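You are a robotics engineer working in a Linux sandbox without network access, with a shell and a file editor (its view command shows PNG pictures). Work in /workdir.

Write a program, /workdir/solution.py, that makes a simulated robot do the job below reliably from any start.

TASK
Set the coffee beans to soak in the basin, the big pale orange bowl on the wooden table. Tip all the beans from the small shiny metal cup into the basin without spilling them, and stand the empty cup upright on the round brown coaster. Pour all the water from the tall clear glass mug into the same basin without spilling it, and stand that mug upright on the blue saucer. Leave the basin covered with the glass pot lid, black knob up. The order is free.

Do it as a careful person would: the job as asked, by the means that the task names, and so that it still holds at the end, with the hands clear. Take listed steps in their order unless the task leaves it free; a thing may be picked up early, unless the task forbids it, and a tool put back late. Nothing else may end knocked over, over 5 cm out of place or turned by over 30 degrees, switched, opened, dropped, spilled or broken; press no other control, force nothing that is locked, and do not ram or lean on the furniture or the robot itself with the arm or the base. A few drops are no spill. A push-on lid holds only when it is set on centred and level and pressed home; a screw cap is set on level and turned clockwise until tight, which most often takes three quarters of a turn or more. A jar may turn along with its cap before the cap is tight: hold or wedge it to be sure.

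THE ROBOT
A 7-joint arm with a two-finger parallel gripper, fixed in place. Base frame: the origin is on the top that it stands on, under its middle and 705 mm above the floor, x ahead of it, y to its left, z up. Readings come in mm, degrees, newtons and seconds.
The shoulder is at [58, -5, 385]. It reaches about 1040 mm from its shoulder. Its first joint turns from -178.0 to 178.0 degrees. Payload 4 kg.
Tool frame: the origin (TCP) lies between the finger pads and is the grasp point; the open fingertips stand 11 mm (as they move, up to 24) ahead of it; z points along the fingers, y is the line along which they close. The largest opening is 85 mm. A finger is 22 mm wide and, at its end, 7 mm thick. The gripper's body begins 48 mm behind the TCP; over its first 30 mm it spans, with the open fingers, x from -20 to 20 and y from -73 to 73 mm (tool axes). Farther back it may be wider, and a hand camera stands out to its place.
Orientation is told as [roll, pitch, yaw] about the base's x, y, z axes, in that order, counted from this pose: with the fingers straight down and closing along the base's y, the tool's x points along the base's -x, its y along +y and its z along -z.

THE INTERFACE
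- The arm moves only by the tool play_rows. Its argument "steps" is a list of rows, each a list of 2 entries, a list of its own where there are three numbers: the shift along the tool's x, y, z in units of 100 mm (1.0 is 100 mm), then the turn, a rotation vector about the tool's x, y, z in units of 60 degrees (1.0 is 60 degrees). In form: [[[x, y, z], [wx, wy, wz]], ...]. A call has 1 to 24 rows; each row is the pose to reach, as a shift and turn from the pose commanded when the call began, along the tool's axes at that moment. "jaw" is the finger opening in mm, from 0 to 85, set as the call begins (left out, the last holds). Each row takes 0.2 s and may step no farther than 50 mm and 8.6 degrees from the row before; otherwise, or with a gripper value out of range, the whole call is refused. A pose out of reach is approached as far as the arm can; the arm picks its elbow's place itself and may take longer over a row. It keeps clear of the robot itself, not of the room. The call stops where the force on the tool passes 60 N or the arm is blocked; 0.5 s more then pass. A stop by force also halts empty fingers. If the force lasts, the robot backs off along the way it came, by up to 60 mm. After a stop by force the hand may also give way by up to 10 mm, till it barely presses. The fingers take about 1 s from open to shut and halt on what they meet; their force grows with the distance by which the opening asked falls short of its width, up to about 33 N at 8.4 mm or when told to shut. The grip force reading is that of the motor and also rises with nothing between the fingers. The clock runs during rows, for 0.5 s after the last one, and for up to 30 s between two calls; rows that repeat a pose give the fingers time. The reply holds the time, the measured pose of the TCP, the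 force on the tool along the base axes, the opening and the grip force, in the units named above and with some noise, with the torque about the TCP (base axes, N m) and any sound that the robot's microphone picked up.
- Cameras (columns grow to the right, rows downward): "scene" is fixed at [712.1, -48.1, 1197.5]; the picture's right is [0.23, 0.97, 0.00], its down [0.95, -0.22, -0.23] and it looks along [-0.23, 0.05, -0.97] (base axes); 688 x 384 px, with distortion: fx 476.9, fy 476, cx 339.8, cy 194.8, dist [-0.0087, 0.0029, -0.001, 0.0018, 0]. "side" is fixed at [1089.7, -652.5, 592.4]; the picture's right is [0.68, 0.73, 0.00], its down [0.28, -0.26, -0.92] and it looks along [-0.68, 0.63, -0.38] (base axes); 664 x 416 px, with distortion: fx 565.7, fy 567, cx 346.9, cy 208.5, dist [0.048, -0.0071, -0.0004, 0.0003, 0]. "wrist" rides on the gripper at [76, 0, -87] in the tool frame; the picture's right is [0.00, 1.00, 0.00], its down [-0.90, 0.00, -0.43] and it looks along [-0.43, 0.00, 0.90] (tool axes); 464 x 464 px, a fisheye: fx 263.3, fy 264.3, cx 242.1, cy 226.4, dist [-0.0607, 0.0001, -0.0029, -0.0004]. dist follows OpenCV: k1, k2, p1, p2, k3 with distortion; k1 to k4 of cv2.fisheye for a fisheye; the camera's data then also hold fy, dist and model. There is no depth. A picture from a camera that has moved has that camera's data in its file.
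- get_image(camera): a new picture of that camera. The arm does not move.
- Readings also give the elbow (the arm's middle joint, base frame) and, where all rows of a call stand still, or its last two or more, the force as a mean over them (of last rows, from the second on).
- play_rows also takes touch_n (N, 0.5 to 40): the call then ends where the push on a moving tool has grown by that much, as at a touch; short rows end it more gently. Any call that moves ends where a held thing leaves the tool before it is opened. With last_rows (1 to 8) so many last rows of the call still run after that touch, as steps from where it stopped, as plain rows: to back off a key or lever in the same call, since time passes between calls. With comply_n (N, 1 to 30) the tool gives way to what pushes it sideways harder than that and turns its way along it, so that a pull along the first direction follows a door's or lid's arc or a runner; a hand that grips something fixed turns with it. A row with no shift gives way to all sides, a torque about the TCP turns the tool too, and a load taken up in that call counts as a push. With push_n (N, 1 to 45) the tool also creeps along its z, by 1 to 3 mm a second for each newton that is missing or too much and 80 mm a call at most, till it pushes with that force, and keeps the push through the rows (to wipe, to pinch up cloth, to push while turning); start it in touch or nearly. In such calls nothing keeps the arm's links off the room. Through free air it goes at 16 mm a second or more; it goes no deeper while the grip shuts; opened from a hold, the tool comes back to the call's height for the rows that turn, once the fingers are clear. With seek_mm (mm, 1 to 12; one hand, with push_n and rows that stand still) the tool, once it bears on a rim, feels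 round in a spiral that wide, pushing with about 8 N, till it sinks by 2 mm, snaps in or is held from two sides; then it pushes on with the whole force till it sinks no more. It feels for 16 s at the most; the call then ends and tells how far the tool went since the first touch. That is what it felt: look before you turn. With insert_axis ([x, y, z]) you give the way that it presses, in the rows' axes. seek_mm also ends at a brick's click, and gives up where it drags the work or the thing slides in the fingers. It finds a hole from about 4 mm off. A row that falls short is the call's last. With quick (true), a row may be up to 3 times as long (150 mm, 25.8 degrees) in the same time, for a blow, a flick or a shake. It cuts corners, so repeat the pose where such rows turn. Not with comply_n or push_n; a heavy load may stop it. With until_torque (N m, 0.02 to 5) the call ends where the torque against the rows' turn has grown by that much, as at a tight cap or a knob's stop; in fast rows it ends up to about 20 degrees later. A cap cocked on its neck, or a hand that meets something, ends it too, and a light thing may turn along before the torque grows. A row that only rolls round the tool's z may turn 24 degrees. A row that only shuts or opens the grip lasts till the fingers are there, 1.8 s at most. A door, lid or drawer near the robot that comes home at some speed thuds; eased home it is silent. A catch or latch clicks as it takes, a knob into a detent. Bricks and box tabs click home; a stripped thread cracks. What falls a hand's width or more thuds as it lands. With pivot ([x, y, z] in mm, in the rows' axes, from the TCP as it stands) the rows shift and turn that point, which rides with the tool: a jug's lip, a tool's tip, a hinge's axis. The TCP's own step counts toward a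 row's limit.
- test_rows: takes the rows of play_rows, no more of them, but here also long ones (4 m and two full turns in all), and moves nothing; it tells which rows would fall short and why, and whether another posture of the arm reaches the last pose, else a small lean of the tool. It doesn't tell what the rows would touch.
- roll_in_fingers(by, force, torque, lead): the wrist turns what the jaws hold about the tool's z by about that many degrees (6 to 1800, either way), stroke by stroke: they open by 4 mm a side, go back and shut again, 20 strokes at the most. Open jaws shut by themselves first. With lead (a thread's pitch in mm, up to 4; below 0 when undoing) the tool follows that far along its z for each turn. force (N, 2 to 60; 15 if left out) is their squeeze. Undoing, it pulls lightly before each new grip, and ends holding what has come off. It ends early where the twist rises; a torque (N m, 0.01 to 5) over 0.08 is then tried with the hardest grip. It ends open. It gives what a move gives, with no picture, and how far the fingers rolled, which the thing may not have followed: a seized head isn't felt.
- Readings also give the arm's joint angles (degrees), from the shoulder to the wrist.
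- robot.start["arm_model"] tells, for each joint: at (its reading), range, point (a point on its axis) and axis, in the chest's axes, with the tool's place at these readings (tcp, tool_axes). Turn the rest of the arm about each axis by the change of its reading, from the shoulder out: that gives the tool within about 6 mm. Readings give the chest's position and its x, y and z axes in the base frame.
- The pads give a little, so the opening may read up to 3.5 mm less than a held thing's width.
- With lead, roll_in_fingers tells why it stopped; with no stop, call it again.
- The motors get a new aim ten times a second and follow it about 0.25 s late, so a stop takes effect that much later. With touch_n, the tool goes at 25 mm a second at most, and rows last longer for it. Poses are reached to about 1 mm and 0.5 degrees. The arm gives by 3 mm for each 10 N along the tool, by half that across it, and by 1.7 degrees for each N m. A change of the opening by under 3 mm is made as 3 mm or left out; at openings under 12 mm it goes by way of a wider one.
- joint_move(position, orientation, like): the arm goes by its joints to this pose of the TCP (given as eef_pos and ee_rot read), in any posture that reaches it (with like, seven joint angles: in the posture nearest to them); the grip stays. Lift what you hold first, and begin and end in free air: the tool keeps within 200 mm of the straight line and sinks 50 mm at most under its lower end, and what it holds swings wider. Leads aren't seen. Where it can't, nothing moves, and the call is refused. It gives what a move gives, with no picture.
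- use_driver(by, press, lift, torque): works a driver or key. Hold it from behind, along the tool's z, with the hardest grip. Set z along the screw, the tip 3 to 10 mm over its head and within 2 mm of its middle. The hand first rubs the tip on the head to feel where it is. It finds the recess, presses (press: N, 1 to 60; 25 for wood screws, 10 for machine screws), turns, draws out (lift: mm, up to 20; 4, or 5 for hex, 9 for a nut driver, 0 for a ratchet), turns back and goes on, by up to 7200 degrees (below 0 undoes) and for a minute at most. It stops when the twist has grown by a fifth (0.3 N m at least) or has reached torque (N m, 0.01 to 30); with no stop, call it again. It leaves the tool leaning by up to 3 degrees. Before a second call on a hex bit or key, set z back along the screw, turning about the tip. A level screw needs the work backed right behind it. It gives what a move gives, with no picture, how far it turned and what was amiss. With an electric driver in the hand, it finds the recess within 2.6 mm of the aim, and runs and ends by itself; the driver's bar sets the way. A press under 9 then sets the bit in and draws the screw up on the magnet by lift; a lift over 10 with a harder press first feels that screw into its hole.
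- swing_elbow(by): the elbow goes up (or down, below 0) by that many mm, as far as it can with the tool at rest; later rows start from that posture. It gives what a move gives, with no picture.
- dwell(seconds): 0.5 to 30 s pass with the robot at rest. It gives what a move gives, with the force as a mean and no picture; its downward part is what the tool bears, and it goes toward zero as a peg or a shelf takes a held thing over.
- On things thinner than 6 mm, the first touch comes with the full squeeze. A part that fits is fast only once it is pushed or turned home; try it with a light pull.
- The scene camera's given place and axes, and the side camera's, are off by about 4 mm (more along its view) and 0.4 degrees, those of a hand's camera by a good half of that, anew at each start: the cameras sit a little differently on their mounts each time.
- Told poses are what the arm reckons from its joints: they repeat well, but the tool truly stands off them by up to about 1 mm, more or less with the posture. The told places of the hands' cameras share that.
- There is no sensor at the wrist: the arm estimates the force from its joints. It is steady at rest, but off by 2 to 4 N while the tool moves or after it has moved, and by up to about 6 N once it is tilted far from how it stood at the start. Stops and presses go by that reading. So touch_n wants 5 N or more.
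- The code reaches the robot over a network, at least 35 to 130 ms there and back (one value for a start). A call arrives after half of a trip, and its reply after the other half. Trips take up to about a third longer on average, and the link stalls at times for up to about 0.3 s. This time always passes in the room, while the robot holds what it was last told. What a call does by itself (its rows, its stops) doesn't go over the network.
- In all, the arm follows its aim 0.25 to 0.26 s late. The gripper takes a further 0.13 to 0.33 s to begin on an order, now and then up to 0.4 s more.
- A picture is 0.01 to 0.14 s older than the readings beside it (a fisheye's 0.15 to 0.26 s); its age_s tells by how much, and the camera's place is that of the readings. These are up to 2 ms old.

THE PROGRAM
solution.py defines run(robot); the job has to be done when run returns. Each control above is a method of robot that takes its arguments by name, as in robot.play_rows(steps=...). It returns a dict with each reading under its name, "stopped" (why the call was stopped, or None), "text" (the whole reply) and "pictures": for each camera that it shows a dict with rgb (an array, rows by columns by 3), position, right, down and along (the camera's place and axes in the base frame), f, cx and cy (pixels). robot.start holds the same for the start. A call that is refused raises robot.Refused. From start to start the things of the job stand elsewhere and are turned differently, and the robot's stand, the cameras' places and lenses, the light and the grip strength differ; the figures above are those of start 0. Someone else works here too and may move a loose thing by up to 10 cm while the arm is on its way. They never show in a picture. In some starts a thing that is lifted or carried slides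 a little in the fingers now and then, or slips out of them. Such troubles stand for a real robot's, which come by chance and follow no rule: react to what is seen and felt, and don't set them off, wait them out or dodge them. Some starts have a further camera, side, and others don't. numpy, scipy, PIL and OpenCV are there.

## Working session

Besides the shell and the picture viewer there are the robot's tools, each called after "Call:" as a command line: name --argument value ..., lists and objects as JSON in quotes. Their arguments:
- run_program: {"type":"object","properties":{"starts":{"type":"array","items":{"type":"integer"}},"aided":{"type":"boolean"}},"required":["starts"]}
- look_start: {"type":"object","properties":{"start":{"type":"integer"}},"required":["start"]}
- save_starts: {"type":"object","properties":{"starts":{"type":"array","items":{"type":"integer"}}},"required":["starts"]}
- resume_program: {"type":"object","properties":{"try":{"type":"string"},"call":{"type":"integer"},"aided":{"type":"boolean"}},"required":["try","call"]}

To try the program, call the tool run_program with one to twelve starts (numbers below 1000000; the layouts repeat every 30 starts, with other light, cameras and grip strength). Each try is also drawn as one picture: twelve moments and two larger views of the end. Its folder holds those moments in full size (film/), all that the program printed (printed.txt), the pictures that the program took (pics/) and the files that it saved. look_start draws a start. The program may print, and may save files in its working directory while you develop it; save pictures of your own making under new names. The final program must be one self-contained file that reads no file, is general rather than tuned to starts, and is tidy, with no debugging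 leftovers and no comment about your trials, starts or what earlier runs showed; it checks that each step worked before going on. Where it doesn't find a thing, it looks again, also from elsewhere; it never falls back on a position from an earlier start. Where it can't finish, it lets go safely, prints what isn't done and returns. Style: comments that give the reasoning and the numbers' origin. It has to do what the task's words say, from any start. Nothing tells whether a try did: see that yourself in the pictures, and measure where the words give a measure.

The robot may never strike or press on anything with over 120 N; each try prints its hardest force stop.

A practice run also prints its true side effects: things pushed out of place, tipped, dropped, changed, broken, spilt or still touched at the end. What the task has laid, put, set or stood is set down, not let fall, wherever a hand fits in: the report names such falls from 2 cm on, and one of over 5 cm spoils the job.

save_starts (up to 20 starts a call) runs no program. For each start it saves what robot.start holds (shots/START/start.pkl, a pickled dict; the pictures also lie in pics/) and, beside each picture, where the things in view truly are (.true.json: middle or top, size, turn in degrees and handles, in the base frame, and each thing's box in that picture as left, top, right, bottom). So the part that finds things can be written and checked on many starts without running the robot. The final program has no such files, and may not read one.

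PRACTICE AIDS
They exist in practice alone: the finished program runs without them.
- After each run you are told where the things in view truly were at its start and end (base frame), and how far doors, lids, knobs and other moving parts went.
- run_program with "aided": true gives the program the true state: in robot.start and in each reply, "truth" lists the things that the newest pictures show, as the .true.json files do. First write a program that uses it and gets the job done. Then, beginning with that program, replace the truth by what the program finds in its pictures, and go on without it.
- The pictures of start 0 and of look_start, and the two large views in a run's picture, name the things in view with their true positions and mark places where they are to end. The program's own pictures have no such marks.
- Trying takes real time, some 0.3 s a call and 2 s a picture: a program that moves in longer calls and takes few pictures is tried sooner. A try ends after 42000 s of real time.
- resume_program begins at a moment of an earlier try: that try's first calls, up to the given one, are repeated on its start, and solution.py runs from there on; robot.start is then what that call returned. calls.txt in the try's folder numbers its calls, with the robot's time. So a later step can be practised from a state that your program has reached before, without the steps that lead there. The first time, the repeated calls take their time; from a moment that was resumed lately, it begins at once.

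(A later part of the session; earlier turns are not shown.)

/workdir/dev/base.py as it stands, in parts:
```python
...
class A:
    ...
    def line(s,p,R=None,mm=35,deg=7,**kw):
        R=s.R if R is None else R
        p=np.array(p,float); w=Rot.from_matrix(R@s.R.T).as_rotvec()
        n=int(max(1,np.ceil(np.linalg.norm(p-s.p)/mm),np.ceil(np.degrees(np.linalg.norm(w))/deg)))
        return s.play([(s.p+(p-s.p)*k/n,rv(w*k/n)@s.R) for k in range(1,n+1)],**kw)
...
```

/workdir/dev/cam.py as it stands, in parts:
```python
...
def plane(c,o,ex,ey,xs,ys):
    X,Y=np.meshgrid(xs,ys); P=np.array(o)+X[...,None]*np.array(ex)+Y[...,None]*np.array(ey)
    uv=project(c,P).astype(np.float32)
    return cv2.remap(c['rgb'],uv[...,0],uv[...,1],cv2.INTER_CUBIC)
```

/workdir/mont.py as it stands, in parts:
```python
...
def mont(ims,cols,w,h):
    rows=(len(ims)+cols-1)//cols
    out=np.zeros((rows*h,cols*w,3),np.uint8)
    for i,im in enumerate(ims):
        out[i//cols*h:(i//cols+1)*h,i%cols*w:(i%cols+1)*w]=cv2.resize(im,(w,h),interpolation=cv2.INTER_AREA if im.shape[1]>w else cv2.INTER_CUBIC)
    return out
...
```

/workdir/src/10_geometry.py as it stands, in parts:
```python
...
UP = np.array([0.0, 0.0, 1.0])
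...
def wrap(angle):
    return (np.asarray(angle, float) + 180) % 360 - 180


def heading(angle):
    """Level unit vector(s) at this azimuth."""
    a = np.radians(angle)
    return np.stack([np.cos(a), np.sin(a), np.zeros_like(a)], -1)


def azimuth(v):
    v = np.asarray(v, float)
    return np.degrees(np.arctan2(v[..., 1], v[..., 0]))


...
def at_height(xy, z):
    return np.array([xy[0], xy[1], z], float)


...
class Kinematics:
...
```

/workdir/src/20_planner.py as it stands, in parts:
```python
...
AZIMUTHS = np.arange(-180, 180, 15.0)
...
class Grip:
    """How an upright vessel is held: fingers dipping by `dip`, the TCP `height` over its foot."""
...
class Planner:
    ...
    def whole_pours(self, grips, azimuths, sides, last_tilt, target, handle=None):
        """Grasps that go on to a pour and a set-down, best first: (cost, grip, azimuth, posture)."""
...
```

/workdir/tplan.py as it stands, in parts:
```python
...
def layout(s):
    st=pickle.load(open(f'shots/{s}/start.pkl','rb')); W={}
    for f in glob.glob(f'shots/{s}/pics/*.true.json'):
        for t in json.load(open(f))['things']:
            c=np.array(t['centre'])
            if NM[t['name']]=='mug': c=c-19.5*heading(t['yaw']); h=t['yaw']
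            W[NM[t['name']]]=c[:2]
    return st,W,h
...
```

```bash
cd /workdir; cat src/40_vision.py src/45_things.py; cat dev/exp1.py; cat tplan.py tv1.py
```

```text
# ----------------------------------------------------------------------------------------------
# Seeing. Everything in the job is round and of known size, so a picture is redrawn as a map of a
# level plane, where a thing's outline at that height is a true circle, and searched for circles.
# ----------------------------------------------------------------------------------------------

def ball_points(balls):
    """Points on the surfaces of balls (x, y, z, radius): array[ball, point, 3]."""
    ways = np.array([w for w in itertools.product((-1, 0, 1), repeat=3) if any(w)], float)
    ways /= np.linalg.norm(ways, axis=1, keepdims=True)
    balls = np.asarray(balls, float)
    return balls[:, None, :3] + balls[:, None, 3:] * ways


def box_points(x, y, z):
    return np.array(list(itertools.product(*(np.linspace(*span, 5) for span in (x, y, z)))))


def cylinder_points(xy, radius, heights):
    return np.vstack([at_height(xy, z) + radius * heading(np.arange(0, 360, 10)) for z in heights])


def gripper_parts(gap):
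    """Convex parts of the gripper as the wrist camera sees it, as points in the tool frame."""
    half = gap / 2
    parts = [box_points((-22, 22), (-40, 40), (-90, -46))]
    for s in (1, -1):
        ahead = 13 * np.sqrt(max(1 - (gap / 85) ** 2, 0))  # closing fingers also move forward
        knuckle = box_points((-20, 20), (half - 3, half + 32), (-45 + ahead, -20 + ahead))
        root = box_points((-20, 20), (5, 75), (-90, -78))
        parts += [box_points((-13, 13), (half - 2, half + 16), (-28, 14 + ahead)) * [1, s, 1],
                  np.vstack([knuckle, root]) * [1, s, 1]]
    return parts


class Picture:
    def __init__(self, data, shift=(0, 0, 0)):
        self.rgb, self.lens = np.ascontiguousarray(data["rgb"], np.uint8), data
        self.position = np.array(data["position"], float) + shift
        self.axes = np.array([data["right"], data["down"], data["along"]], float)
        self.fisheye = data.get("model") == "fisheye"
        self.clear = np.ones(self.rgb.shape[:2], np.uint8)  # 0 where something hides the table
        if self.fisheye:  # its corners are black beyond about 250 pixels from the middle
            v, u = np.indices(self.clear.shape)
            self.clear[np.hypot(u - data["cx"], v - data["cy"]) > 0.95 * data["f"]] = 0

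    def project(self, points):
        """Pixels of points in the base frame; far outside the picture if behind the camera."""
        q = (np.asarray(points, float) - self.position) @ self.axes.T
        lens, d = self.lens, np.r_[self.lens.get("dist", []), np.zeros(5)]
        if self.fisheye:
            r = np.hypot(q[..., 0], q[..., 1]) + 1e-9
            theta = np.minimum(np.arctan2(r, q[..., 2]), 1.3)
            t = theta**2
            scale = theta * (1 + t * (d[0] + t * (d[1] + t * (d[2] + t * d[3])))) / r
            x, y = q[..., 0] * scale, q[..., 1] * scale
        else:
            x, y = (q[..., i] / np.maximum(q[..., 2], 1) for i in (0, 1))
            r2 = np.minimum(x * x + y * y, 3)
            scale = 1 + r2 * (d[0] + r2 * (d[1] + r2 * d[4]))
            tx, ty = np.clip(x, -2, 2), np.clip(y, -2, 2)
            x = x * scale + 2 * d[2] * tx * ty + d[3] * (r2 + 2 * tx * tx)
            y = y * scale + 2 * d[3] * tx * ty + d[2] * (r2 + 2 * ty * ty)
        pixels = [lens["f"] * x + lens["cx"], lens.get("fy", lens["f"]) * y + lens["cy"]]
        return np.clip(np.stack(pixels, -1), -2e4, 2e4).astype(np.float32)

    def hide(self, parts):
        """Leave out what these convex parts, each given by points, cover in the picture."""
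        for points in parts:
            hull = cv2.convexHull(self.project(points).round().astype(np.int32))
            cv2.fillConvexPoly(self.clear, hull, 0)

    def sample(self, points):
        """Colours at an array[rows, columns, 3] of points, and whether each is in clear view."""
        uv = self.project(points)
        colours = cv2.remap(self.rgb, uv, None, cv2.INTER_CUBIC, borderMode=cv2.BORDER_REPLICATE)
        return colours.astype(np.float32), cv2.remap(self.clear, uv, None, cv2.INTER_NEAREST) > 0

    def grain(self, point):
        """Size of a pixel at this point, in mm."""
        return np.linalg.norm(point - self.position) / self.lens["f"]


class Map:
    """A square of the level plane at height z, with `cell` mm to a pixel."""

    def __init__(self, picture, middle, half, z, cell):
        n = int(np.ceil(half / cell))
        self.cell, self.origin = cell, np.asarray(middle[:2], float) - n * cell
        y, x = np.indices((2 * n + 1, 2 * n + 1)) * cell
        self.xy = self.origin + np.stack([x, y], -1)
        rgb, clear = picture.sample(np.dstack([self.xy, np.full(x.shape, z)]))
        self.clear = ndimage.binary_erosion(clear, iterations=2).astype(np.float32)
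        # In logarithms, brightness and colour cast are mere offsets; 25 tames the dark's noise.
        self.log = np.log(rgb + 25)

    def correlate(self, values, kernel):
        return cv2.filter2D(values * self.clear, -1, kernel.astype(np.float32),
                            borderType=cv2.BORDER_CONSTANT)

    def polar(self, radius):
        n = int(radius / self.cell) + 4
        y, x = (np.indices((2 * n + 1, 2 * n + 1)) - n) * self.cell
        return np.hypot(x, y), np.arctan2(y, x)

    def mean(self, values, inner, outer):
        """Mean of the values over a band round each pixel."""
        r, _ = self.polar(outer)
        band = (r >= inner) & (r <= outer)
        return self.correlate(values, band) / np.maximum(self.correlate(np.float32(1), band), 1)

    def edges(self, faint):
        """Direction of the edge at each pixel as a doubled angle, in full from `faint` on.

        Doubling makes light and dark edges alike, as a glass rim is both by turns.
        """
        smooth = cv2.GaussianBlur(self.log, (0, 0), 0.7)
        gx, gy = (cv2.Sobel(smooth, -1, *order) / 8 for order in ((1, 0), (0, 1)))
        # Differences in hue count double: wood grain is mostly one of brightness.
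        gx, gy = (2 * g - g.mean(-1, keepdims=True) for g in (gx, gy))
        xx, yy, xy = (cv2.GaussianBlur((a * b).mean(-1), (0, 0), 0.7)
                      for a, b in ((gx, gx), (gy, gy), (gx, gy)))
        power = xx + yy + faint**2
        return (xx - yy) / power, 2 * xy / power

    def circle(self, radius, width, faint=0.015):
        """How well a circle round each pixel runs along edges (up to 1), and how much is in view.

        Straight grain adds as much as it takes away round a circle, so bare wood scores about 0.
        """
        r, angle = self.polar(radius + 2 * width)
        ring = np.exp(-0.5 * ((r - radius) / max(width, 0.6 * self.cell)) ** 2)
        ring /= ring.sum()
        c, s = self.edges(faint)
        seen = self.correlate(np.float32(1), ring)
        total = self.correlate(c, ring * np.cos(2 * angle)) + self.correlate(s, ring * np.sin(2 * angle))
        return total / np.maximum(seen, 0.5), seen

    def peaks(self, score, count, apart=40):
        """The highest peaks as (score, xy), each placed between pixels by a parabola."""
        score, found = score.copy(), []
        for _ in range(count):
            row, col = np.unravel_index(score[1:-1, 1:-1].argmax(), np.subtract(score.shape, 2))
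            patch = score[row:row + 3, col:col + 3]
            shift = [np.clip((c - a) / max(4 * b - 2 * a - 2 * c, 1e-9), -0.5, 0.5)
                     for a, b, c in (patch[1], patch[:, 1])]
            xy = self.xy[row + 1, col + 1] + self.cell * np.array(shift)
            found.append((float(patch[1, 1]), xy))
            score[np.linalg.norm(self.xy - xy, axis=-1) < apart] = -1
        return found


def ramp(value, none, full):
    """0 at `none`, 1 at `full`, linear between."""
    return np.clip((value - none) / (full - none), 0, 1)


class Search:
    """Where a thing may stand in one picture: a score from 0 to 1 for each place on a map.

    The colour limits lie well outside the spread of the things' colours, in logarithms, over
    pictures in many lights: bluishness (blue over red) is about -0.7 for the table's wood, -0.5
    for basin and coaster, -0.1 for grey and +0.4 for the saucer.
    """

    def __init__(self, picture, middle, half, cell):
        self.picture, self.middle, self.half, self.cell = picture, middle, half, cell

    def map(self, z):
        return Map(self.picture, self.middle, self.half, z, self.cell)

    def outline(self, z, radius):
        """A map, the circle score on it, and brightness and bluishness inside and round the circle."""
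        m = self.map(z)
        score, seen = m.circle(radius, 1.2)
        light, blue = m.log.mean(-1), m.log[..., 2] - m.log[..., 0]
        inside = [m.mean(v, 0, 0.85 * radius) for v in (light, blue)]
        around = [m.mean(v, radius + 6, radius + 22) for v in (light, blue)]
        return m, np.maximum(score, 0) * ramp(seen, 0.2, 0.4), inside, around

    def cup(self):
        """With beans in it, it is black inside, and stands out against wood."""
        m, score, (light, _), (light_around, blue_around) = self.outline(70, 29)
        return m, score * ramp(light_around - light, 0.6, 1.0) * ramp(blue_around, -0.1, -0.25)

    def empty_cup(self):
        m, score, (_, blue), (_, blue_around) = self.outline(70, 31)
        return m, score * ramp(blue - blue_around, 0.0, 0.15)

    def coaster(self):
        m, score, (light, blue), (light_around, _) = self.outline(5, 47.5)
        spread = np.sqrt(np.maximum(m.mean(m.log.mean(-1) ** 2, 0, 0.85 * 47.5) - light**2, 0))
        return m, (score * ramp(light_around - light, 0.0, 0.12) * ramp(blue, -0.15, -0.3)
                   * ramp(spread, 0.2, 0.1))

    def saucer(self):
        m, score, (light, blue), (_, blue_around) = self.outline(15, 74)
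        return m, score * ramp(blue, 0, 0.12) * ramp(blue - blue_around, 0.1, 0.3) * ramp(light, 4.2, 4.6)

    def basin(self):
        m, score, _, _ = self.outline(85, 93)
        wall = m.mean(m.log[..., 2] - m.log[..., 0], 70, 86)
        return m, score * ramp(wall, -0.1, -0.22)

    def lid(self, foot=0):
        """A black knob with the steel rim round it."""
        m, score, (light, _), (light_around, _) = self.outline(foot + 52, 18.5)
        rim = np.maximum(self.map(foot + 4).circle(106, 2)[0], 0)
        rim = ndimage.maximum_filter(rim, 1 + 2 * int(4 / self.cell))
        return m, np.sqrt(score * rim) * ramp(light_around - light, 0.2, 0.5)

    def mug(self):
        """The glass rim, and under it the water, which shows as a grey disc 40 to 65 mm up."""
        m = self.map(149)
        rim, seen = m.circle(37.5, 1.2, faint=0.01)
        water = 0
        for z in (42, 51, 60):
            _, score, (light, blue), (light_around, blue_around) = self.outline(z, 35)
            grey = ramp(blue - blue_around, 0.0, 0.08) * ramp(light_around - light, 0.6, 0.4)
            water = np.maximum(water, score * grey * ramp(blue, 0.1, 0) * ramp(blue_around, -0.15, -0.3))
        water = ndimage.maximum_filter(water, 1 + 2 * int(2 / self.cell))
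        return m, np.sqrt(np.maximum(rim, 0) * water) * ramp(seen, 0.2, 0.4)

np.set_printoptions(precision=1,suppress=True,linewidth=170)
NM={'cup of coffee beans':'cup','popcorn bowl':'basin','cork coaster':'coaster','glass mug':'mug','saucer':'saucer','glass pot lid':'lid'}
import time
def run(robot):
    W={}; H={}
    def truth(o):
        for t in o['truth']:
            if t['name'] not in NM: print(t); continue
            c=np.array(t['centre'])
            if NM[t['name']]=='mug': c=c-19.5*heading(t['yaw']); H['h']=t['yaw']
            W[NM[t['name']]]=c[:2]; H[NM[t['name']]]=t
    truth(robot.start)
    P=Planner(Kinematics(robot.start),W); arm=Arm(robot,P)
    def pic(c='wrist'): truth(robot.get_image(camera=c))
    def st(n,name):
        arm.rest(1.0); truth(arm.reply); r=arm.reply; t=H[name]
        print(n,r['t'],arm.p,arm.q,'F',r['contact_force'],r['moment'],r['finger_gap'],r['grip_force'],t['centre'],t['tilt'],{k:v for k,v in t.items() if k not in('name','centre','size','yaw','tilt','foot_top_z','handles')},r.get('sound',''))
    for name,target in (('cup','coaster'),('mug','saucer')):
        if name=='cup':
            sides,last=(-60,-30,0,30,60),130
            r=P.whole_pours([Grip('cup',d,42) for d in (25,35)],[AZIMUTHS]*2,sides,last,target)
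        else:
            sides,last=(-90,-60,-30,0,30,60,90),120
            az=H['h']+np.arange(-50,51,10.)
            r=P.whole_pours([Grip('mug',d,90) for d in (15,30)],[az]*2,sides,last,target,H['h'])
        _,grip,az,q,info=r[0]; print(grip,az,q,info)
        arm.travel(q); pic(); st('view',name)
        ap=P.approach(grip,W[name],az); arm.go(ap[1:3]); pic(); st('ready',name)
        print(arm.move(P.approach(grip,W[name],az)[3:],speed=40,touch_n=8)); st('at',name)
        arm.jaw(0); st('grip',name)
        arm.go(arm.shifted(LIFT*UP),speed=50); st('lift',name); pic()
        start=Path(arm.p[None,None],arm.R)
        _,_,az2,side,over=P.pours(grip,arm.q[None],start,sides,last,1)[0]
        tips,tilts,lip=P.pour(grip,W['basin'],az2,side,last); print(az2,side,over,lip)
        way=P.carry(grip,arm.here,tips[:1]); print(arm.can_follow(way+tips))
        arm.go(way); st('over',name); pic()
        arm.go(tips[:6],spin=20); pic('side')
        for i in range(6,len(tips),2):
            arm.go(tips[i:i+2],spin=8); pic('side'); st(tilts[min(i+1,len(tilts)-1)],name)
        arm.rest(2); pic(); pic('scene')
        arm.go(tips[::-1],spin=30); st('back',name); pic()
        c=P.set_downs(grip,arm.q,arm.here,target); az3=AZIMUTHS[c.argmin()]; top=SIZE[target][1]
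        arm.go(P.carry(grip,arm.here,grip.upright(W[target],az3,[top+LIFT]))); st('above',name); pic()
        print(arm.move(grip.upright(W[target],az3,[-6]),speed=10,touch_n=6)); st('down',name)
        arm.jaw(85); st('open',name)
        lv=P.approach(grip,W[target],az3)[::-1]; arm.go(Path(lv.p+(arm.p-lv.p[0]),lv.R),speed=100); pic(); st('left',name)
import pickle,json,glob,time,sys
exec(open('src/10_geometry.py').read()+open('src/20_planner.py').read())
np.set_printoptions(precision=1,suppress=True,linewidth=170)
NM={'cup of coffee beans':'cup','popcorn bowl':'basin','cork coaster':'coaster','glass mug':'mug','saucer':'saucer','glass pot lid':'lid'}
def layout(s):
    st=pickle.load(open(f'shots/{s}/start.pkl','rb')); W={}
    for f in glob.glob(f'shots/{s}/pics/*.true.json'):
        for t in json.load(open(f))['things']:
            c=np.array(t['centre'])
            if NM[t['name']]=='mug': c=c-19.5*heading(t['yaw']); h=t['yaw']
            W[NM[t['name']]]=c[:2]
    return st,W,h
if __name__=='__main__':
  for s in eval(sys.argv[1]):
    st,W,h=layout(s); P=Planner(Kinematics(st),W)
    t=time.time()
    r=P.whole_pours([Grip('cup',d,42) for d in (25,35)],[AZIMUTHS]*2,(-60,-30,0,30,60),130,'coaster')
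    print(s,'cup',round(time.time()-t,1),len(r),*( [round(r[0][0],1),r[0][1].dip,r[0][2],r[0][3],np.array(r[0][4])] if r else []))
    t=time.time(); az=h+np.arange(-50,51,10.)
    r=P.whole_pours([Grip('mug',d,90) for d in (15,30)],[az]*2,(-90,-60,-30,0,30,60,90),120,'saucer',h)
    print(s,'mug',round(time.time()-t,1),len(r),*( [round(r[0][0],1),r[0][1].dip,r[0][2],r[0][3],np.array(r[0][4])] if r else []), 'rel',wrap(h-azimuth(W['mug']-[60,0])).round(),np.hypot(*(W['mug']-[60,0])).round())
from tplan import *
exec(open('src/40_vision.py').read()+open('src/45_things.py').read())
def hide_arm(pic,kin,q):
    tcp,tool,J,_=kin.forward(np.array(q)[None]); J=J[0]
    hand=ball_points(np.c_[place_balls(HAND,tcp,tool)[0],HAND[:,3]+6])
    links=ball_points(np.c_[np.vstack([at_height(J[0],100),J[1],J[3],J[5]]),np.full(4,62)])
    pic.hide(list(hand)+[np.vstack(links[i:i+2]) for i in range(3)]+[cylinder_points(POSTS[0],36,(100,1000))])
if __name__=='__main__':
  cam=sys.argv[1]; res={}
  for s in eval(sys.argv[2]):
    st,W,h=layout(s); pic=Picture(st['pictures'][cam]); kin=Kinematics(st)
    if cam=='scene': hide_arm(pic,kin,st['joint angles'])
    else: pic.hide([np.array(st['eef_pos'])+p@FINGERS_DOWN for p in gripper_parts(85)])
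    S=Search(pic,(300,0),950,3.0)
    for n in (sys.argv[3].split(',') if len(sys.argv)>3 else SIZE):
        m,sc=getattr(S,n)(); sc=sc*(np.linalg.norm(m.xy-[60,0],axis=-1)<1080); pk=m.peaks(sc,4)
        d=np.linalg.norm(m.xy-W[n],axis=-1); t=sc[d<35].max(); f=np.where(d>50,sc,0); i=np.unravel_index(f.argmax(),f.shape)
        vis=m.mean(np.float32(1)+0*sc,0,1)  if 0 else m.clear[d<SIZE[n][0]].mean()
        res.setdefault(n,[]).append((t,f.max(),s,vis,m.xy[i].copy()))
  for n,r in res.items():
    v=[a for a in r if a[3]>0.9]
    print(n,'visible',len(v),'true pct',np.percentile([a[0] for a in v],[0,5,25,50]).round(2).tolist() if v else '','false pct',np.percentile([a[1] for a in r],[50,90,100]).round(2).tolist())
    print('   low',[(a[2],round(float(a[0]),2),round(float(a[1]),2)) for a in sorted(v,key=lambda a:a[0]-a[1])[:6]],'high false',[(a[2],round(float(a[1]),2),a[4].tolist()) for a in sorted(r,key=lambda a:-a[1])[:3]])
```

View /workdir/runs/006_start4/film.png

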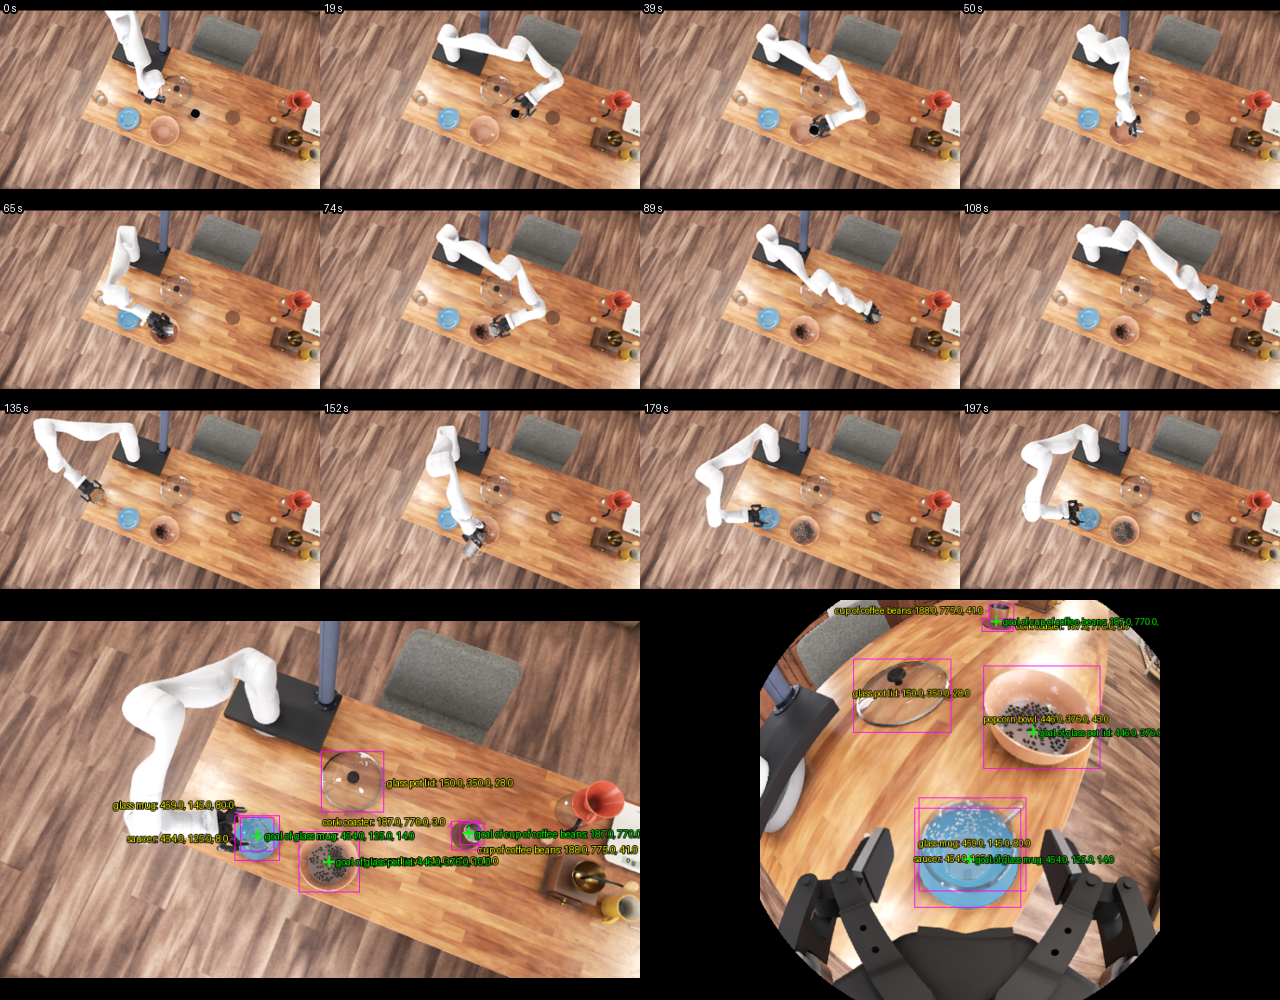

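```bash
cd /workdir; cat runs/006_start4/printed.txt | cut -c1-330 | head -70; ls runs/006_start4/pics | grep png | tr '\n' ' '; cat vw.py mont.py dev/cam.py; cat runs/006_start4/pics/001_wrist.json
```

```text
Grip(name='cup', dip=35, height=42, handle=None) -30.0 [  89.2   67.5    0.    60.1 -141.3  -80.8   44.4] (np.float64(1.2179048724814505), np.float64(2.9719725308979448), np.float64(2.648841141244096), np.float64(-45.0), -30)
view 19.4 [257.9 528.4 134.4] [  87.8   67.6   -3.2   60.4 -138.4  -81.6   42.8] F [1.4, 1.1, -0.9] [0.02, 0.17, 0.02] 85.3 0.1 [269.0, 522.0, 35.0] 0 {} 
ready 22.6 [209.1 556.2  90.9] [  95.4   83.7   -1.4   37.5 -136.9  -96.8   44.1] F [0.4, 0.5, 0.7] [0.13, 0.14, 0.16] 85.3 0.0 [269.0, 522.0, 35.0] 0 {} 
None
at 28.4 [269.3 522.3  42.5] [  91.1   83.5    0.7   49.2 -135.6  -85.3   39.3] F [0.5, 1.6, 0.0] [-0.02, 0.07, -0.13] 85.3 0.1 [269.0, 522.0, 35.0] 0 {} 
grip 32.5 [269.3 522.3  42.6] [  91.2   83.5    0.7   49.3 -135.6  -85.3   39.2] F [0.6, 1.5, 0.0] [-0.01, 0.07, -0.13] 61.6 19.6 [269.0, 522.0, 35.0] 0 {} 
lift 35.9 [269. 522.  72.] [  91.    80.     0.1   51.8 -135.1  -86.2   39.7] F [0.6, 1.4, -1.1] [-0.19, -0.16, -0.06] 61.6 19.5 [269.0, 522.0, 64.0] 0 {} 
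-45.0 -30 [  73.9   70.9    3.5   58.9 -136.   -84.3   44.5] [172.  169.5 165.3 159.3 151.8 143.1 133.4 122.9 114.7 109.3 104.1  99.4 118.8 138.3]
TEST every row is in reach
True
over 40.7 [432.1 431.1 144.1] [  73.7   70.8    3.3   58.9 -136.   -84.2   45. ] F [0.7, 0.0, -0.6] [-0.05, 0.07, 0.01] 61.6 20.3 [432.0, 431.0, 136.0] 1 {} 
70.0 49.7 [429.7 435.9 142.9] [  55.2   42.4    8.7  113.  -131.8    8.2   19.2] F [0.5, 0.6, -2.0] [0.05, 0.15, 0.0] 61.6 19.7 [428.0, 443.0, 140.0] 70 {} 
90.0 54.9 [432.2 427.1 140.8] [  44.7   47.8   10.9  121.9 -134.5   41.7   26.2] F [1.1, -1.3, -1.0] [0.39, 0.04, 0.25] 61.6 19.8 [430.0, 434.0, 141.0] 90 {} 
110.0 60.2 [435.5 414.9 138.8] [  30.3   59.5    7.   123.2 -128.4   68.1   30.2] F [-0.8, 0.2, -1.3] [0.21, -0.2, 0.05] 61.2 19.0 [435.0, 422.0, 138.0] 107 {} 
130.0 65.4 [439.5 401.7 180. ] [  18.7   67.5    2.3  120.7 -118.    85.7   29.1] F [0.1, -0.5, -1.7] [0.23, -0.07, 0.01] 61.2 18.7 [439.0, 408.0, 182.0] 127 {} 
back 75.1 [430.9 430.2 144.2] [  73.7   70.9    2.8   58.9 -135.5  -84.8   44. ] F [0.1, 2.2, 0.4] [-0.1, 0.07, -0.13] 61.2 19.4 [433.0, 428.0, 138.0] 4 {} 
{'name': 'coffee pad', 'centre': [100.0, 1025.0, 18.0], 'size': [39.0, 39.0, 12.0], 'yaw': 180.0, 'tilt': 0, 'foot_top_z': [12.0, 24.0]}
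{'name': 'coffee pad', 'centre': [100.0, 1025.0, 6.0], 'size': [39.0, 39.0, 12.0], 'yaw': 180.0, 'tilt': 0, 'foot_top_z': [0.0, 12.0]}
{'name': 'coffee mill', 'centre': [210.0, 1120.0, 83.0], 'size': [140.0, 140.0, 166.0], 'yaw': 90.0, 'tilt': 0, 'foot_top_z': [0.0, 166.0]}
{'name': 'coffee mill drawer', 'centre': [233.0, 1120.0, 32.0], 'handles': [[291.0, 1120.0, 37.0]], 'moves': 'slides', 'axis': [1.0, 0.0, 0.0], 'now': 0.0, 'shut_open': [0.0, 75.0]}
{'name': 'coffee carafe', 'centre': [-3.0, 1077.0, 58.0], 'size': [157.0, 120.0, 116.0], 'yaw': -10.0, 'tilt': 0, 'foot_top_z': [0.0, 116.0], 'handles': [[66.0, 1065.0, 65.0]]}
{'name': 'coffee dripper', 'centre': [-6.0, 1078.0, 159.0], 'size': [143.0, 113.0, 86.0], 'yaw': -10.0, 'tilt': 0, 'foot_top_z': [116.0, 202.0], 'handles': [[56.0, 1067.0, 166.0]]}
{'name': 'coffee mill crank', 'centre': [210.0, 1187.0, 198.0], 'handles': [[210.0, 1205.0, 216.0]], 'moves': 'turns', 'axis': [0.0, 0.0, -1.0], 'pivot': [210.0, 1120.0, 170.0], 'now': 0.0, 'shut_open': [0.0, 360.0]}
above 84.1 [187.5 770.2  77.7] [ 63.6  71.7 -21.7  84.1   6.5 -25.3  21.6] F [0.1, -0.3, 0.1] [-0.1, -0.1, -0.03] 61.2 18.8 [188.0, 773.0, 71.0] 3 {} 
{'name': 'coffee pad', 'centre': [100.0, 1025.0, 18.0], 'size': [39.0, 39.0, 12.0], 'yaw': 180.0, 'tilt': 0, 'foot_top_z': [12.0, 24.0]}
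{'name': 'coffee pad', 'centre': [100.0, 1025.0, 6.0], 'size': [39.0, 39.0, 12.0], 'yaw': 180.0, 'tilt': 0, 'foot_top_z': [0.0, 12.0]}
{'name': 'coffee mill', 'centre': [210.0, 1120.0, 83.0], 'size': [140.0, 140.0, 166.0], 'yaw': 90.0, 'tilt': 0, 'foot_top_z': [0.0, 166.0]}
{'name': 'coffee mill drawer', 'centre': [233.0, 1120.0, 32.0], 'handles': [[291.0, 1120.0, 37.0]], 'moves': 'slides', 'axis': [1.0, 0.0, 0.0], 'now': 0.0, 'shut_open': [0.0, 75.0]}
{'name': 'coffee carafe', 'centre': [-3.0, 1077.0, 58.0], 'size': [157.0, 120.0, 116.0], 'yaw': -10.0, 'tilt': 0, 'foot_top_z': [0.0, 116.0], 'handles': [[66.0, 1065.0, 65.0]]}
{'name': 'coffee dripper', 'centre': [-6.0, 1078.0, 159.0], 'size': [143.0, 113.0, 86.0], 'yaw': -10.0, 'tilt': 0, 'foot_top_z': [116.0, 202.0], 'handles': [[56.0, 1067.0, 166.0]]}
{'name': 'coffee mill crank', 'centre': [210.0, 1187.0, 198.0], 'handles': [[210.0, 1205.0, 216.0]], 'moves': 'turns', 'axis': [0.0, 0.0, -1.0], 'pivot': [210.0, 1120.0, 170.0], 'now': 0.0, 'shut_open': [0.0, 360.0]}
stopped in row 21: the force on the tool changed by as much as was asked; the commanded pose now lies on the row's line, as far along as the tool got
{'name': 'coffee pad', 'centre': [100.0, 1025.0, 18.0], 'size': [39.0, 39.0, 12.0], 'yaw': 180.0, 'tilt': 0, 'foot_top_z': [12.0, 24.0]}
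{'name': 'coffee pad', 'centre': [100.0, 1025.0, 6.0], 'size': [39.0, 39.0, 12.0], 'yaw': 180.0, 'tilt': 0, 'foot_top_z': [0.0, 12.0]}
{'name': 'coffee mill', 'centre': [210.0, 1120.0, 83.0], 'size': [140.0, 140.0, 166.0], 'yaw': 90.0, 'tilt': 0, 'foot_top_z': [0.0, 166.0]}
{'name': 'coffee mill drawer', 'centre': [233.0, 1120.0, 32.0], 'handles': [[291.0, 1120.0, 37.0]], 'moves': 'slides', 'axis': [1.0, 0.0, 0.0], 'now': 0.0, 'shut_open': [0.0, 75.0]}
{'name': 'coffee carafe', 'centre': [-3.0, 1077.0, 58.0], 'size': [157.0, 120.0, 116.0], 'yaw': -10.0, 'tilt': 0, 'foot_top_z': [0.0, 116.0], 'handles': [[66.0, 1065.0, 65.0]]}
{'name': 'coffee dripper', 'centre': [-6.0, 1078.0, 159.0], 'size': [143.0, 113.0, 86.0], 'yaw': -10.0, 'tilt': 0, 'foot_top_z': [116.0, 202.0], 'handles': [[56.0, 1067.0, 166.0]]}
{'name': 'coffee mill crank', 'centre': [210.0, 1187.0, 198.0], 'handles': [[210.0, 1205.0, 216.0]], 'moves': 'turns', 'axis': [0.0, 0.0, -1.0], 'pivot': [210.0, 1120.0, 170.0], 'now': 0.0, 'shut_open': [0.0, 360.0]}
down 90.7 [188.4 773.6  47. ] [ 63.9  75.9 -21.5  81.8   7.9 -27.8  21.9] F [-0.8, 0.2, 0.8] [0.14, -0.09, -0.06] 61.2 18.7 [188.0, 775.0, 41.0] 0 {} 
{'name': 'coffee pad', 'centre': [100.0, 1025.0, 18.0], 'size': [39.0, 39.0, 12.0], 'yaw': 180.0, 'tilt': 0, 'foot_top_z': [12.0, 24.0]}
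{'name': 'coffee pad', 'centre': [100.0, 1025.0, 6.0], 'size': [39.0, 39.0, 12.0], 'yaw': 180.0, 'tilt': 0, 'foot_top_z': [0.0, 12.0]}
{'name': 'coffee mill', 'centre': [210.0, 1120.0, 83.0], 'size': [140.0, 140.0, 166.0], 'yaw': 90.0, 'tilt': 0, 'foot_top_z': [0.0, 166.0]}
{'name': 'coffee mill drawer', 'centre': [233.0, 1120.0, 32.0], 'handles': [[291.0, 1120.0, 37.0]], 'moves': 'slides', 'axis': [1.0, 0.0, 0.0], 'now': 0.0, 'shut_open': [0.0, 75.0]}
{'name': 'coffee carafe', 'centre': [-3.0, 1077.0, 58.0], 'size': [157.0, 120.0, 116.0], 'yaw': -10.0, 'tilt': 0, 'foot_top_z': [0.0, 116.0], 'handles': [[66.0, 1065.0, 65.0]]}
{'name': 'coffee dripper', 'centre': [-6.0, 1078.0, 159.0], 'size': [143.0, 113.0, 86.0], 'yaw': -10.0, 'tilt': 0, 'foot_top_z': [116.0, 202.0], 'handles': [[56.0, 1067.0, 166.0]]}
{'name': 'coffee mill crank', 'centre': [210.0, 1187.0, 198.0], 'handles': [[210.0, 1205.0, 216.0]], 'moves': 'turns', 'axis': [0.0, 0.0, -1.0], 'pivot': [210.0, 1120.0, 170.0], 'now': 0.0, 'shut_open': [0.0, 360.0]}
open 94.9 [188.4 773.6  46.9] [ 63.9  75.9 -21.5  81.8   7.9 -27.8  21.9] F [-0.7, 0.6, 0.5] [0.12, -0.09, -0.05] 85.3 0.0 [188.0, 775.0, 41.0] 0 {} 
{'name': 'coffee pad', 'centre': [100.0, 1025.0, 18.0], 'size': [39.0, 39.0, 12.0], 'yaw': 180.0, 'tilt': 0, 'foot_top_z': [12.0, 24.0]}
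{'name': 'coffee pad', 'centre': [100.0, 1025.0, 6.0], 'size': [39.0, 39.0, 12.0], 'yaw': 180.0, 'tilt': 0, 'foot_top_z': [0.0, 12.0]}
{'name': 'coffee mill', 'centre': [210.0, 1120.0, 83.0], 'size': [140.0, 140.0, 166.0], 'yaw': 90.0, 'tilt': 0, 'foot_top_z': [0.0, 166.0]}
{'name': 'coffee mill drawer', 'centre': [233.0, 1120.0, 32.0], 'handles': [[291.0, 1120.0, 37.0]], 'moves': 'slides', 'axis': [1.0, 0.0, 0.0], 'now': 0.0, 'shut_open': [0.0, 75.0]}
{'name': 'coffee dripper', 'centre': [-6.0, 1078.0, 159.0], 'size': [143.0, 113.0, 86.0], 'yaw': -10.0, 'tilt': 0, 'foot_top_z': [116.0, 202.0], 'handles': [[56.0, 1067.0, 166.0]]}
{'name': 'coffee carafe', 'centre': [-3.0, 1077.0, 58.0], 'size': [157.0, 120.0, 116.0], 'yaw': -10.0, 'tilt': 0, 'foot_top_z': [0.0, 116.0], 'handles': [[66.0, 1065.0, 65.0]]}
{'name': 'coffee mill crank', 'centre': [210.0, 1187.0, 198.0], 'handles': [[210.0, 1205.0, 216.0]], 'moves': 'turns', 'axis': [0.0, 0.0, -1.0], 'pivot': [210.0, 1120.0, 170.0], 'now': 0.0, 'shut_open': [0.0, 360.0]}
{'name': 'coffee pad', 'centre': [100.0, 1025.0, 18.0], 'size': [39.0, 39.0, 12.0], 'yaw': 180.0, 'tilt': 0, 'foot_top_z': [12.0, 24.0]}
{'name': 'coffee pad', 'centre': [100.0, 1025.0, 6.0], 'size': [39.0, 39.0, 12.0], 'yaw': 180.0, 'tilt': 0, 'foot_top_z': [0.0, 12.0]}
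{'name': 'coffee mill', 'centre': [210.0, 1120.0, 83.0], 'size': [140.0, 140.0, 166.0], 'yaw': 90.0, 'tilt': 0, 'foot_top_z': [0.0, 166.0]}
{'name': 'coffee mill drawer', 'centre': [233.0, 1120.0, 32.0], 'handles': [[291.0, 1120.0, 37.0]], 'moves': 'slides', 'axis': [1.0, 0.0, 0.0], 'now': 0.0, 'shut_open': [0.0, 75.0]}
{'name': 'coffee dripper', 'centre': [-6.0, 1078.0, 159.0], 'size': [143.0, 113.0, 86.0], 'yaw': -10.0, 'tilt': 0, 'foot_top_z': [116.0, 202.0], 'handles': [[56.0, 1067.0, 166.0]]}
{'name': 'coffee carafe', 'centre': [-3.0, 1077.0, 58.0], 'size': [157.0, 120.0, 116.0], 'yaw': -10.0, 'tilt': 0, 'foot_top_z': [0.0, 116.0], 'handles': [[66.0, 1065.0, 65.0]]}
{'name': 'coffee mill crank', 'centre': [210.0, 1187.0, 198.0], 'handles': [[210.0, 1205.0, 216.0]], 'moves': 'turns', 'axis': [0.0, 0.0, -1.0], 'pivot': [210.0, 1120.0, 170.0], 'now': 0.0, 'shut_open': [0.0, 360.0]}
left 99.4 [188.4 761.  140.1] [ 67.9  60.2 -15.8  81.8  -0.7  -4.2  20.3] F [0.9, -0.4, -0.5] [0.34, -0.05, 0.1] 85.3 0.2 [188.0, 775.0, 41.0] 0 {} 
Grip(name='mug', dip=30, height=90, handle=-50.0) 75.0 [-47.3  39.8   0.  111.  138.5 -64.4 -27.2] (np.float64(0.6756614177780087), np.float64(2.784812731598723), np.float64(2.200315828148679), np.float64(120.0), 30)
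view 119.9 [403.  -98.6 214.7] [-45.8  39.6   2.3 111.2 137.4 -65.2 -26.2] F [1.1, -0.2, -0.4] [0.17, -0.03, 0.0] 85.3 0.0 [424.0, -79.0, 75.0] 0 {} 
ready 123.4 [ 387.4 -158.2  132.3] [-57.7  62.6   0.8  95.4 139.2 -76.5 -15.8] F [-0.5, 0.6, -0.4] [0.06, -0.23, -0.06] 85.3 0.1 [424.0, -79.0, 75.0] 0 {} 
None
at 129.1 [407.  -89.2  91.9] [-53.2  66.2  -2.3 102.9 132.3 -65.4 -10.8] F [-0.7, -3.6, 4.5] [0.09, -0.24, 0.02] 85.3 0.1 [424.0, -78.0, 75.0] 1 {} 
grip 133.3 [406.8 -88.9  91.5] [-53.3  66.3  -2.3 102.9 132.2 -65.4 -10.7] F [-1.1, -3.0, 2.9] [0.2, -0.08, 0.07] 76.7 19.7 [424.0, -78.0, 75.0] 1 {} 
lift 136.7 [407.2 -87.7 120. ] [-53.4  62.4  -2.7 104.6 132.9 -66.7 -12.7] F [0.4, 1.4, -7.3] [0.28, -0.17, -0.09] 76.7 19.6 [425.0, -77.0, 104.0] 1 {} 
000_scene.png 000_side.png 000_wrist.png 004_wrist.png 008_wrist.png 018_wrist.png 023_wrist.png 026_side.png 028_side.png 032_side.png 036_side.png 040_side.png 044_wrist.png 045_scene.png 049_wrist.png 055_wrist.png 063_wrist.png 071_wrist.png 074_wrist.png 084_wrist.png 089_wrist.png 091_side.png 093_side.png 097_side.png 101_side.png 104_side.png 107_wrist.png 108_scene.png 111_wrist.png 115_wrist.png 123_wrist.png import sys,glob,cv2
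from mont import mont
d=sys.argv[1]; pat=sys.argv[2] if len(sys.argv)>2 else 'wrist'
fs=sorted(glob.glob(f'runs/{d}*/pics/*_{pat}.png'))
if len(sys.argv)>3: fs=eval('fs['+sys.argv[3]+']') if ':' in sys.argv[3] else [fs[int(i)] for i in sys.argv[3].split(',')]
ims=[]
for f in fs:
    im=cv2.imread(f); cv2.putText(im,f.split('/')[-1][:3],(3,18),0,.6,(0,255,255),2); ims.append(im)
h,w=ims[0].shape[:2]; cols=int(sys.argv[4]) if len(sys.argv)>4 else (3 if w<500 else 2); sc=min(1392/(cols*w),2)
cv2.imwrite('v/t.png',mont(ims,cols,int(w*sc),int(h*sc)))
import pickle,numpy as np,cv2,sys
def mont(ims,cols,w,h):
    rows=(len(ims)+cols-1)//cols
    out=np.zeros((rows*h,cols*w,3),np.uint8)
    for i,im in enumerate(ims):
        out[i//cols*h:(i//cols+1)*h,i%cols*w:(i%cols+1)*w]=cv2.resize(im,(w,h),interpolation=cv2.INTER_AREA if im.shape[1]>w else cv2.INTER_CUBIC)
    return out
if __name__=='__main__':
  for k in range(0,30,6):
    ims=[]
    for s in range(k,k+6):
        st=pickle.load(open(f'shots/{s}/start.pkl','rb'))
        im=st['pictures']['scene']['rgb'][...,::-1].copy()
        cv2.putText(im,str(s),(5,20),0,0.7,(0,255,255),2)
        ims.append(im)
    cv2.imwrite(f'v/scene{k}.png',mont(ims,2,688,384))
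import numpy as np,cv2,json
def load(path):
    c=json.load(open(path+'.json')); c['rgb']=cv2.imread(path+'.png')[...,::-1].copy(); return c
def project(c,P):
    P=np.asarray(P,float); M=np.array([c['right'],c['down'],c['along']],float)
    q=(P-np.array(c['position']))@M.T; d=c['dist']
    if c['model']=='fisheye':
        r=np.hypot(q[...,0],q[...,1])+1e-9; th=np.arctan2(r,q[...,2]); t2=th*th
        s=th*(1+t2*(d[0]+t2*(d[1]+t2*(d[2]+t2*d[3]))))/r; x,y=q[...,0]*s,q[...,1]*s
    else:
        x,y=q[...,0]/q[...,2],q[...,1]/q[...,2]; r2=x*x+y*y; k=1+r2*(d[0]+r2*(d[1]+r2*d[4]))
        x,y=x*k+2*d[2]*x*y+d[3]*(r2+2*x*x),y*k+d[2]*(r2+2*y*y)+2*d[3]*x*y
    return np.stack([c['f']*x+c['cx'],c['fy']*y+c['cy']],-1)
def plane(c,o,ex,ey,xs,ys):
    X,Y=np.meshgrid(xs,ys); P=np.array(o)+X[...,None]*np.array(ex)+Y[...,None]*np.array(ey)
    uv=project(c,P).astype(np.float32)
    return cv2.remap(c['rgb'],uv[...,0],uv[...,1],cv2.INTER_CUBIC)cat: runs/006_start4/pics/001_wrist.json: No such file or directory
```

```bash
cd /workdir; python3 vw.py 006 wrist 1:17 4; cat runs/006_start4/pics/004_wrist.json; ls runs/006_start4/pics | head -20; ls runs/004*/pics runs/005*/pics | grep wrist.png | tr '\n' ' '
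```

```text
{"position": [249.8, 531.8, 251.3], "right": [-0.4984, -0.867, -0.0032], "down": [-0.8171, 0.4709, -0.3326], "along": [0.2899, -0.1632, -0.9431], "f": 263.3, "cx": 242.1, "cy": 226.4, "fy": 264.3, "dist": [-0.0607, 0.0001, -0.0029, -0.0004], "model": "fisheye", "age_s": 0.154}000_scene.json
000_scene.png
000_side.json
000_side.png
000_wrist.json
000_wrist.png
004_wrist.json
004_wrist.png
008_wrist.json
008_wrist.png
018_wrist.json
018_wrist.png
023_wrist.json
023_wrist.png
026_side.json
026_side.png
028_side.json
028_side.png
032_side.json
032_side.png
000_wrist.png 019_wrist.png 000_wrist.png 005_wrist.png 009_wrist.png 012_wrist.png 016_wrist.png 021_wrist.png 024_wrist.png 
```

View /workdir/v/t.png

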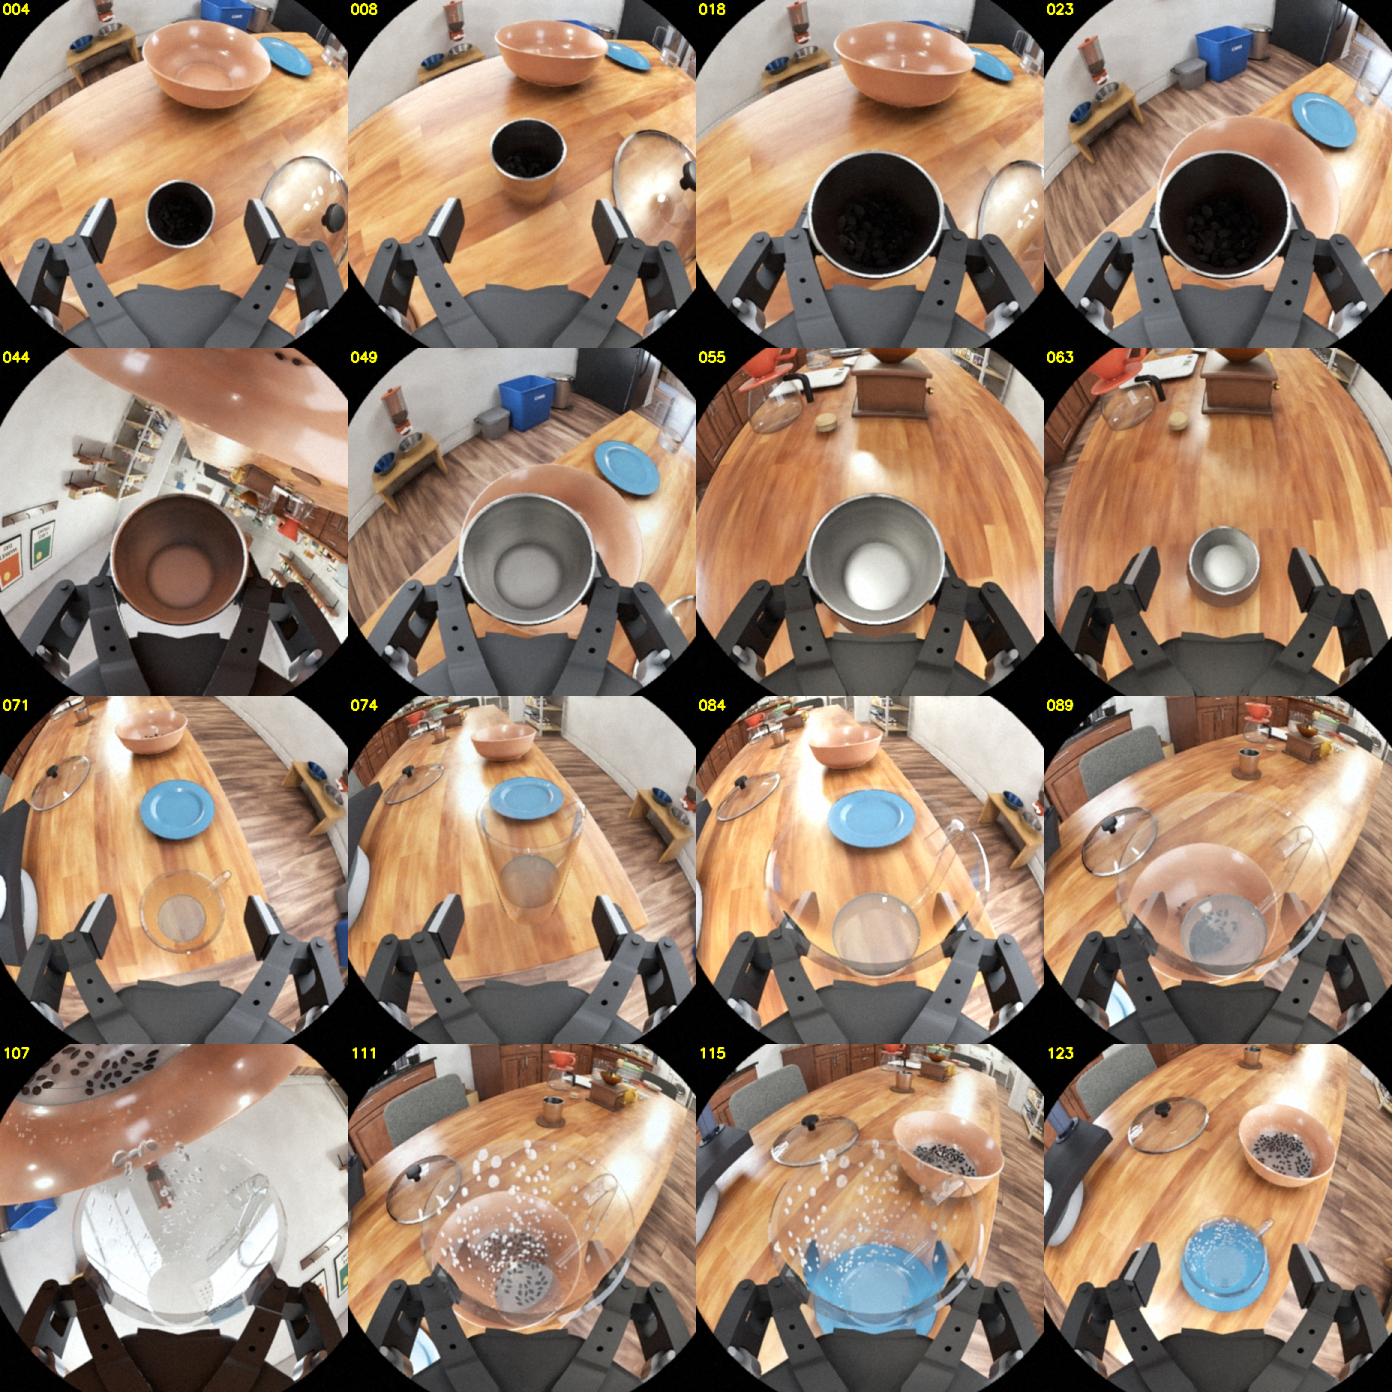

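```bash
cd /workdir; cat > tplan2.py <<'E'
from tplan import *
for s in eval(sys.argv[1]):
    st,W,h=layout(s); P=Planner(Kinematics(st),W)
    t=time.time()
    r=P.whole_pours([Grip('cup',d,42) for d in (25,35)],[AZIMUTHS]*2,(-60,-30,0,30,60),130,'coaster')
    print(s,'cup',round(time.time()-t,1),len(r),*( [round(r[0][0],1),r[0][1].dip,r[0][2],r[0][3],np.array(r[0][4])] if r else []),flush=True)
    for lim in (50,70,90):
        t=time.time(); az=h+np.arange(-lim,lim+1,10.)
        r=P.whole_pours([Grip('mug',d,85) for d in (10,20)],[az]*2,(-90,-60,-30,0,30,60,90),120,'saucer',h)
        print(s,'  mug',lim,round(time.time()-t,1),len(r),*( [round(r[0][0],1),r[0][1].dip,r[0][1].handle,r[0][3],np.array(r[0][4])] if r else []), 'rel',wrap(h-azimuth(W['mug']-[60,0])).round(),np.hypot(*(W['mug']-[60,0])).round(),flush=True)
        if r and r[0][0]<8: break
E
export OMP_NUM_THREADS=1; (python3 tplan2.py "range(30)" > o1.txt 2>&1 &) 
cat > t.py <<'E'
from tplan import *
from dev.cam import *
from mont import mont
c=[]
for s in range(100):
    st,W,h=layout(s)
    if 'side' not in st['pictures']: continue
    cam=st['pictures']['side']; v=at_height(W['mug'],75)-cam['position']
    c.append((np.linalg.norm(v)/max(abs(np.sin(np.radians(h-azimuth(v)))),.01)**3,s))
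ims=[]
for _,s in sorted(c)[:8]:
    st,W,h=layout(s); cam=st['pictures']['side']
    im=plane(cam,at_height(W['mug'],0),heading(h),UP,np.arange(-60,100,.5),np.arange(170,-20,-.5))[...,::-1].copy()
    for z in range(0,160,20): cv2.line(im,(300,(170-z)*2),(320,(170-z)*2),(0,0,255),1)
    for r in (0,39,60,80): cv2.line(im,((r+60)*2,360),((r+60)*2,380),(0,0,255),1)
    ims.append(im)
cv2.imwrite('v/t.png',mont(ims,4,320,380))
E
python3 t.py
```

```text
(no output)
```

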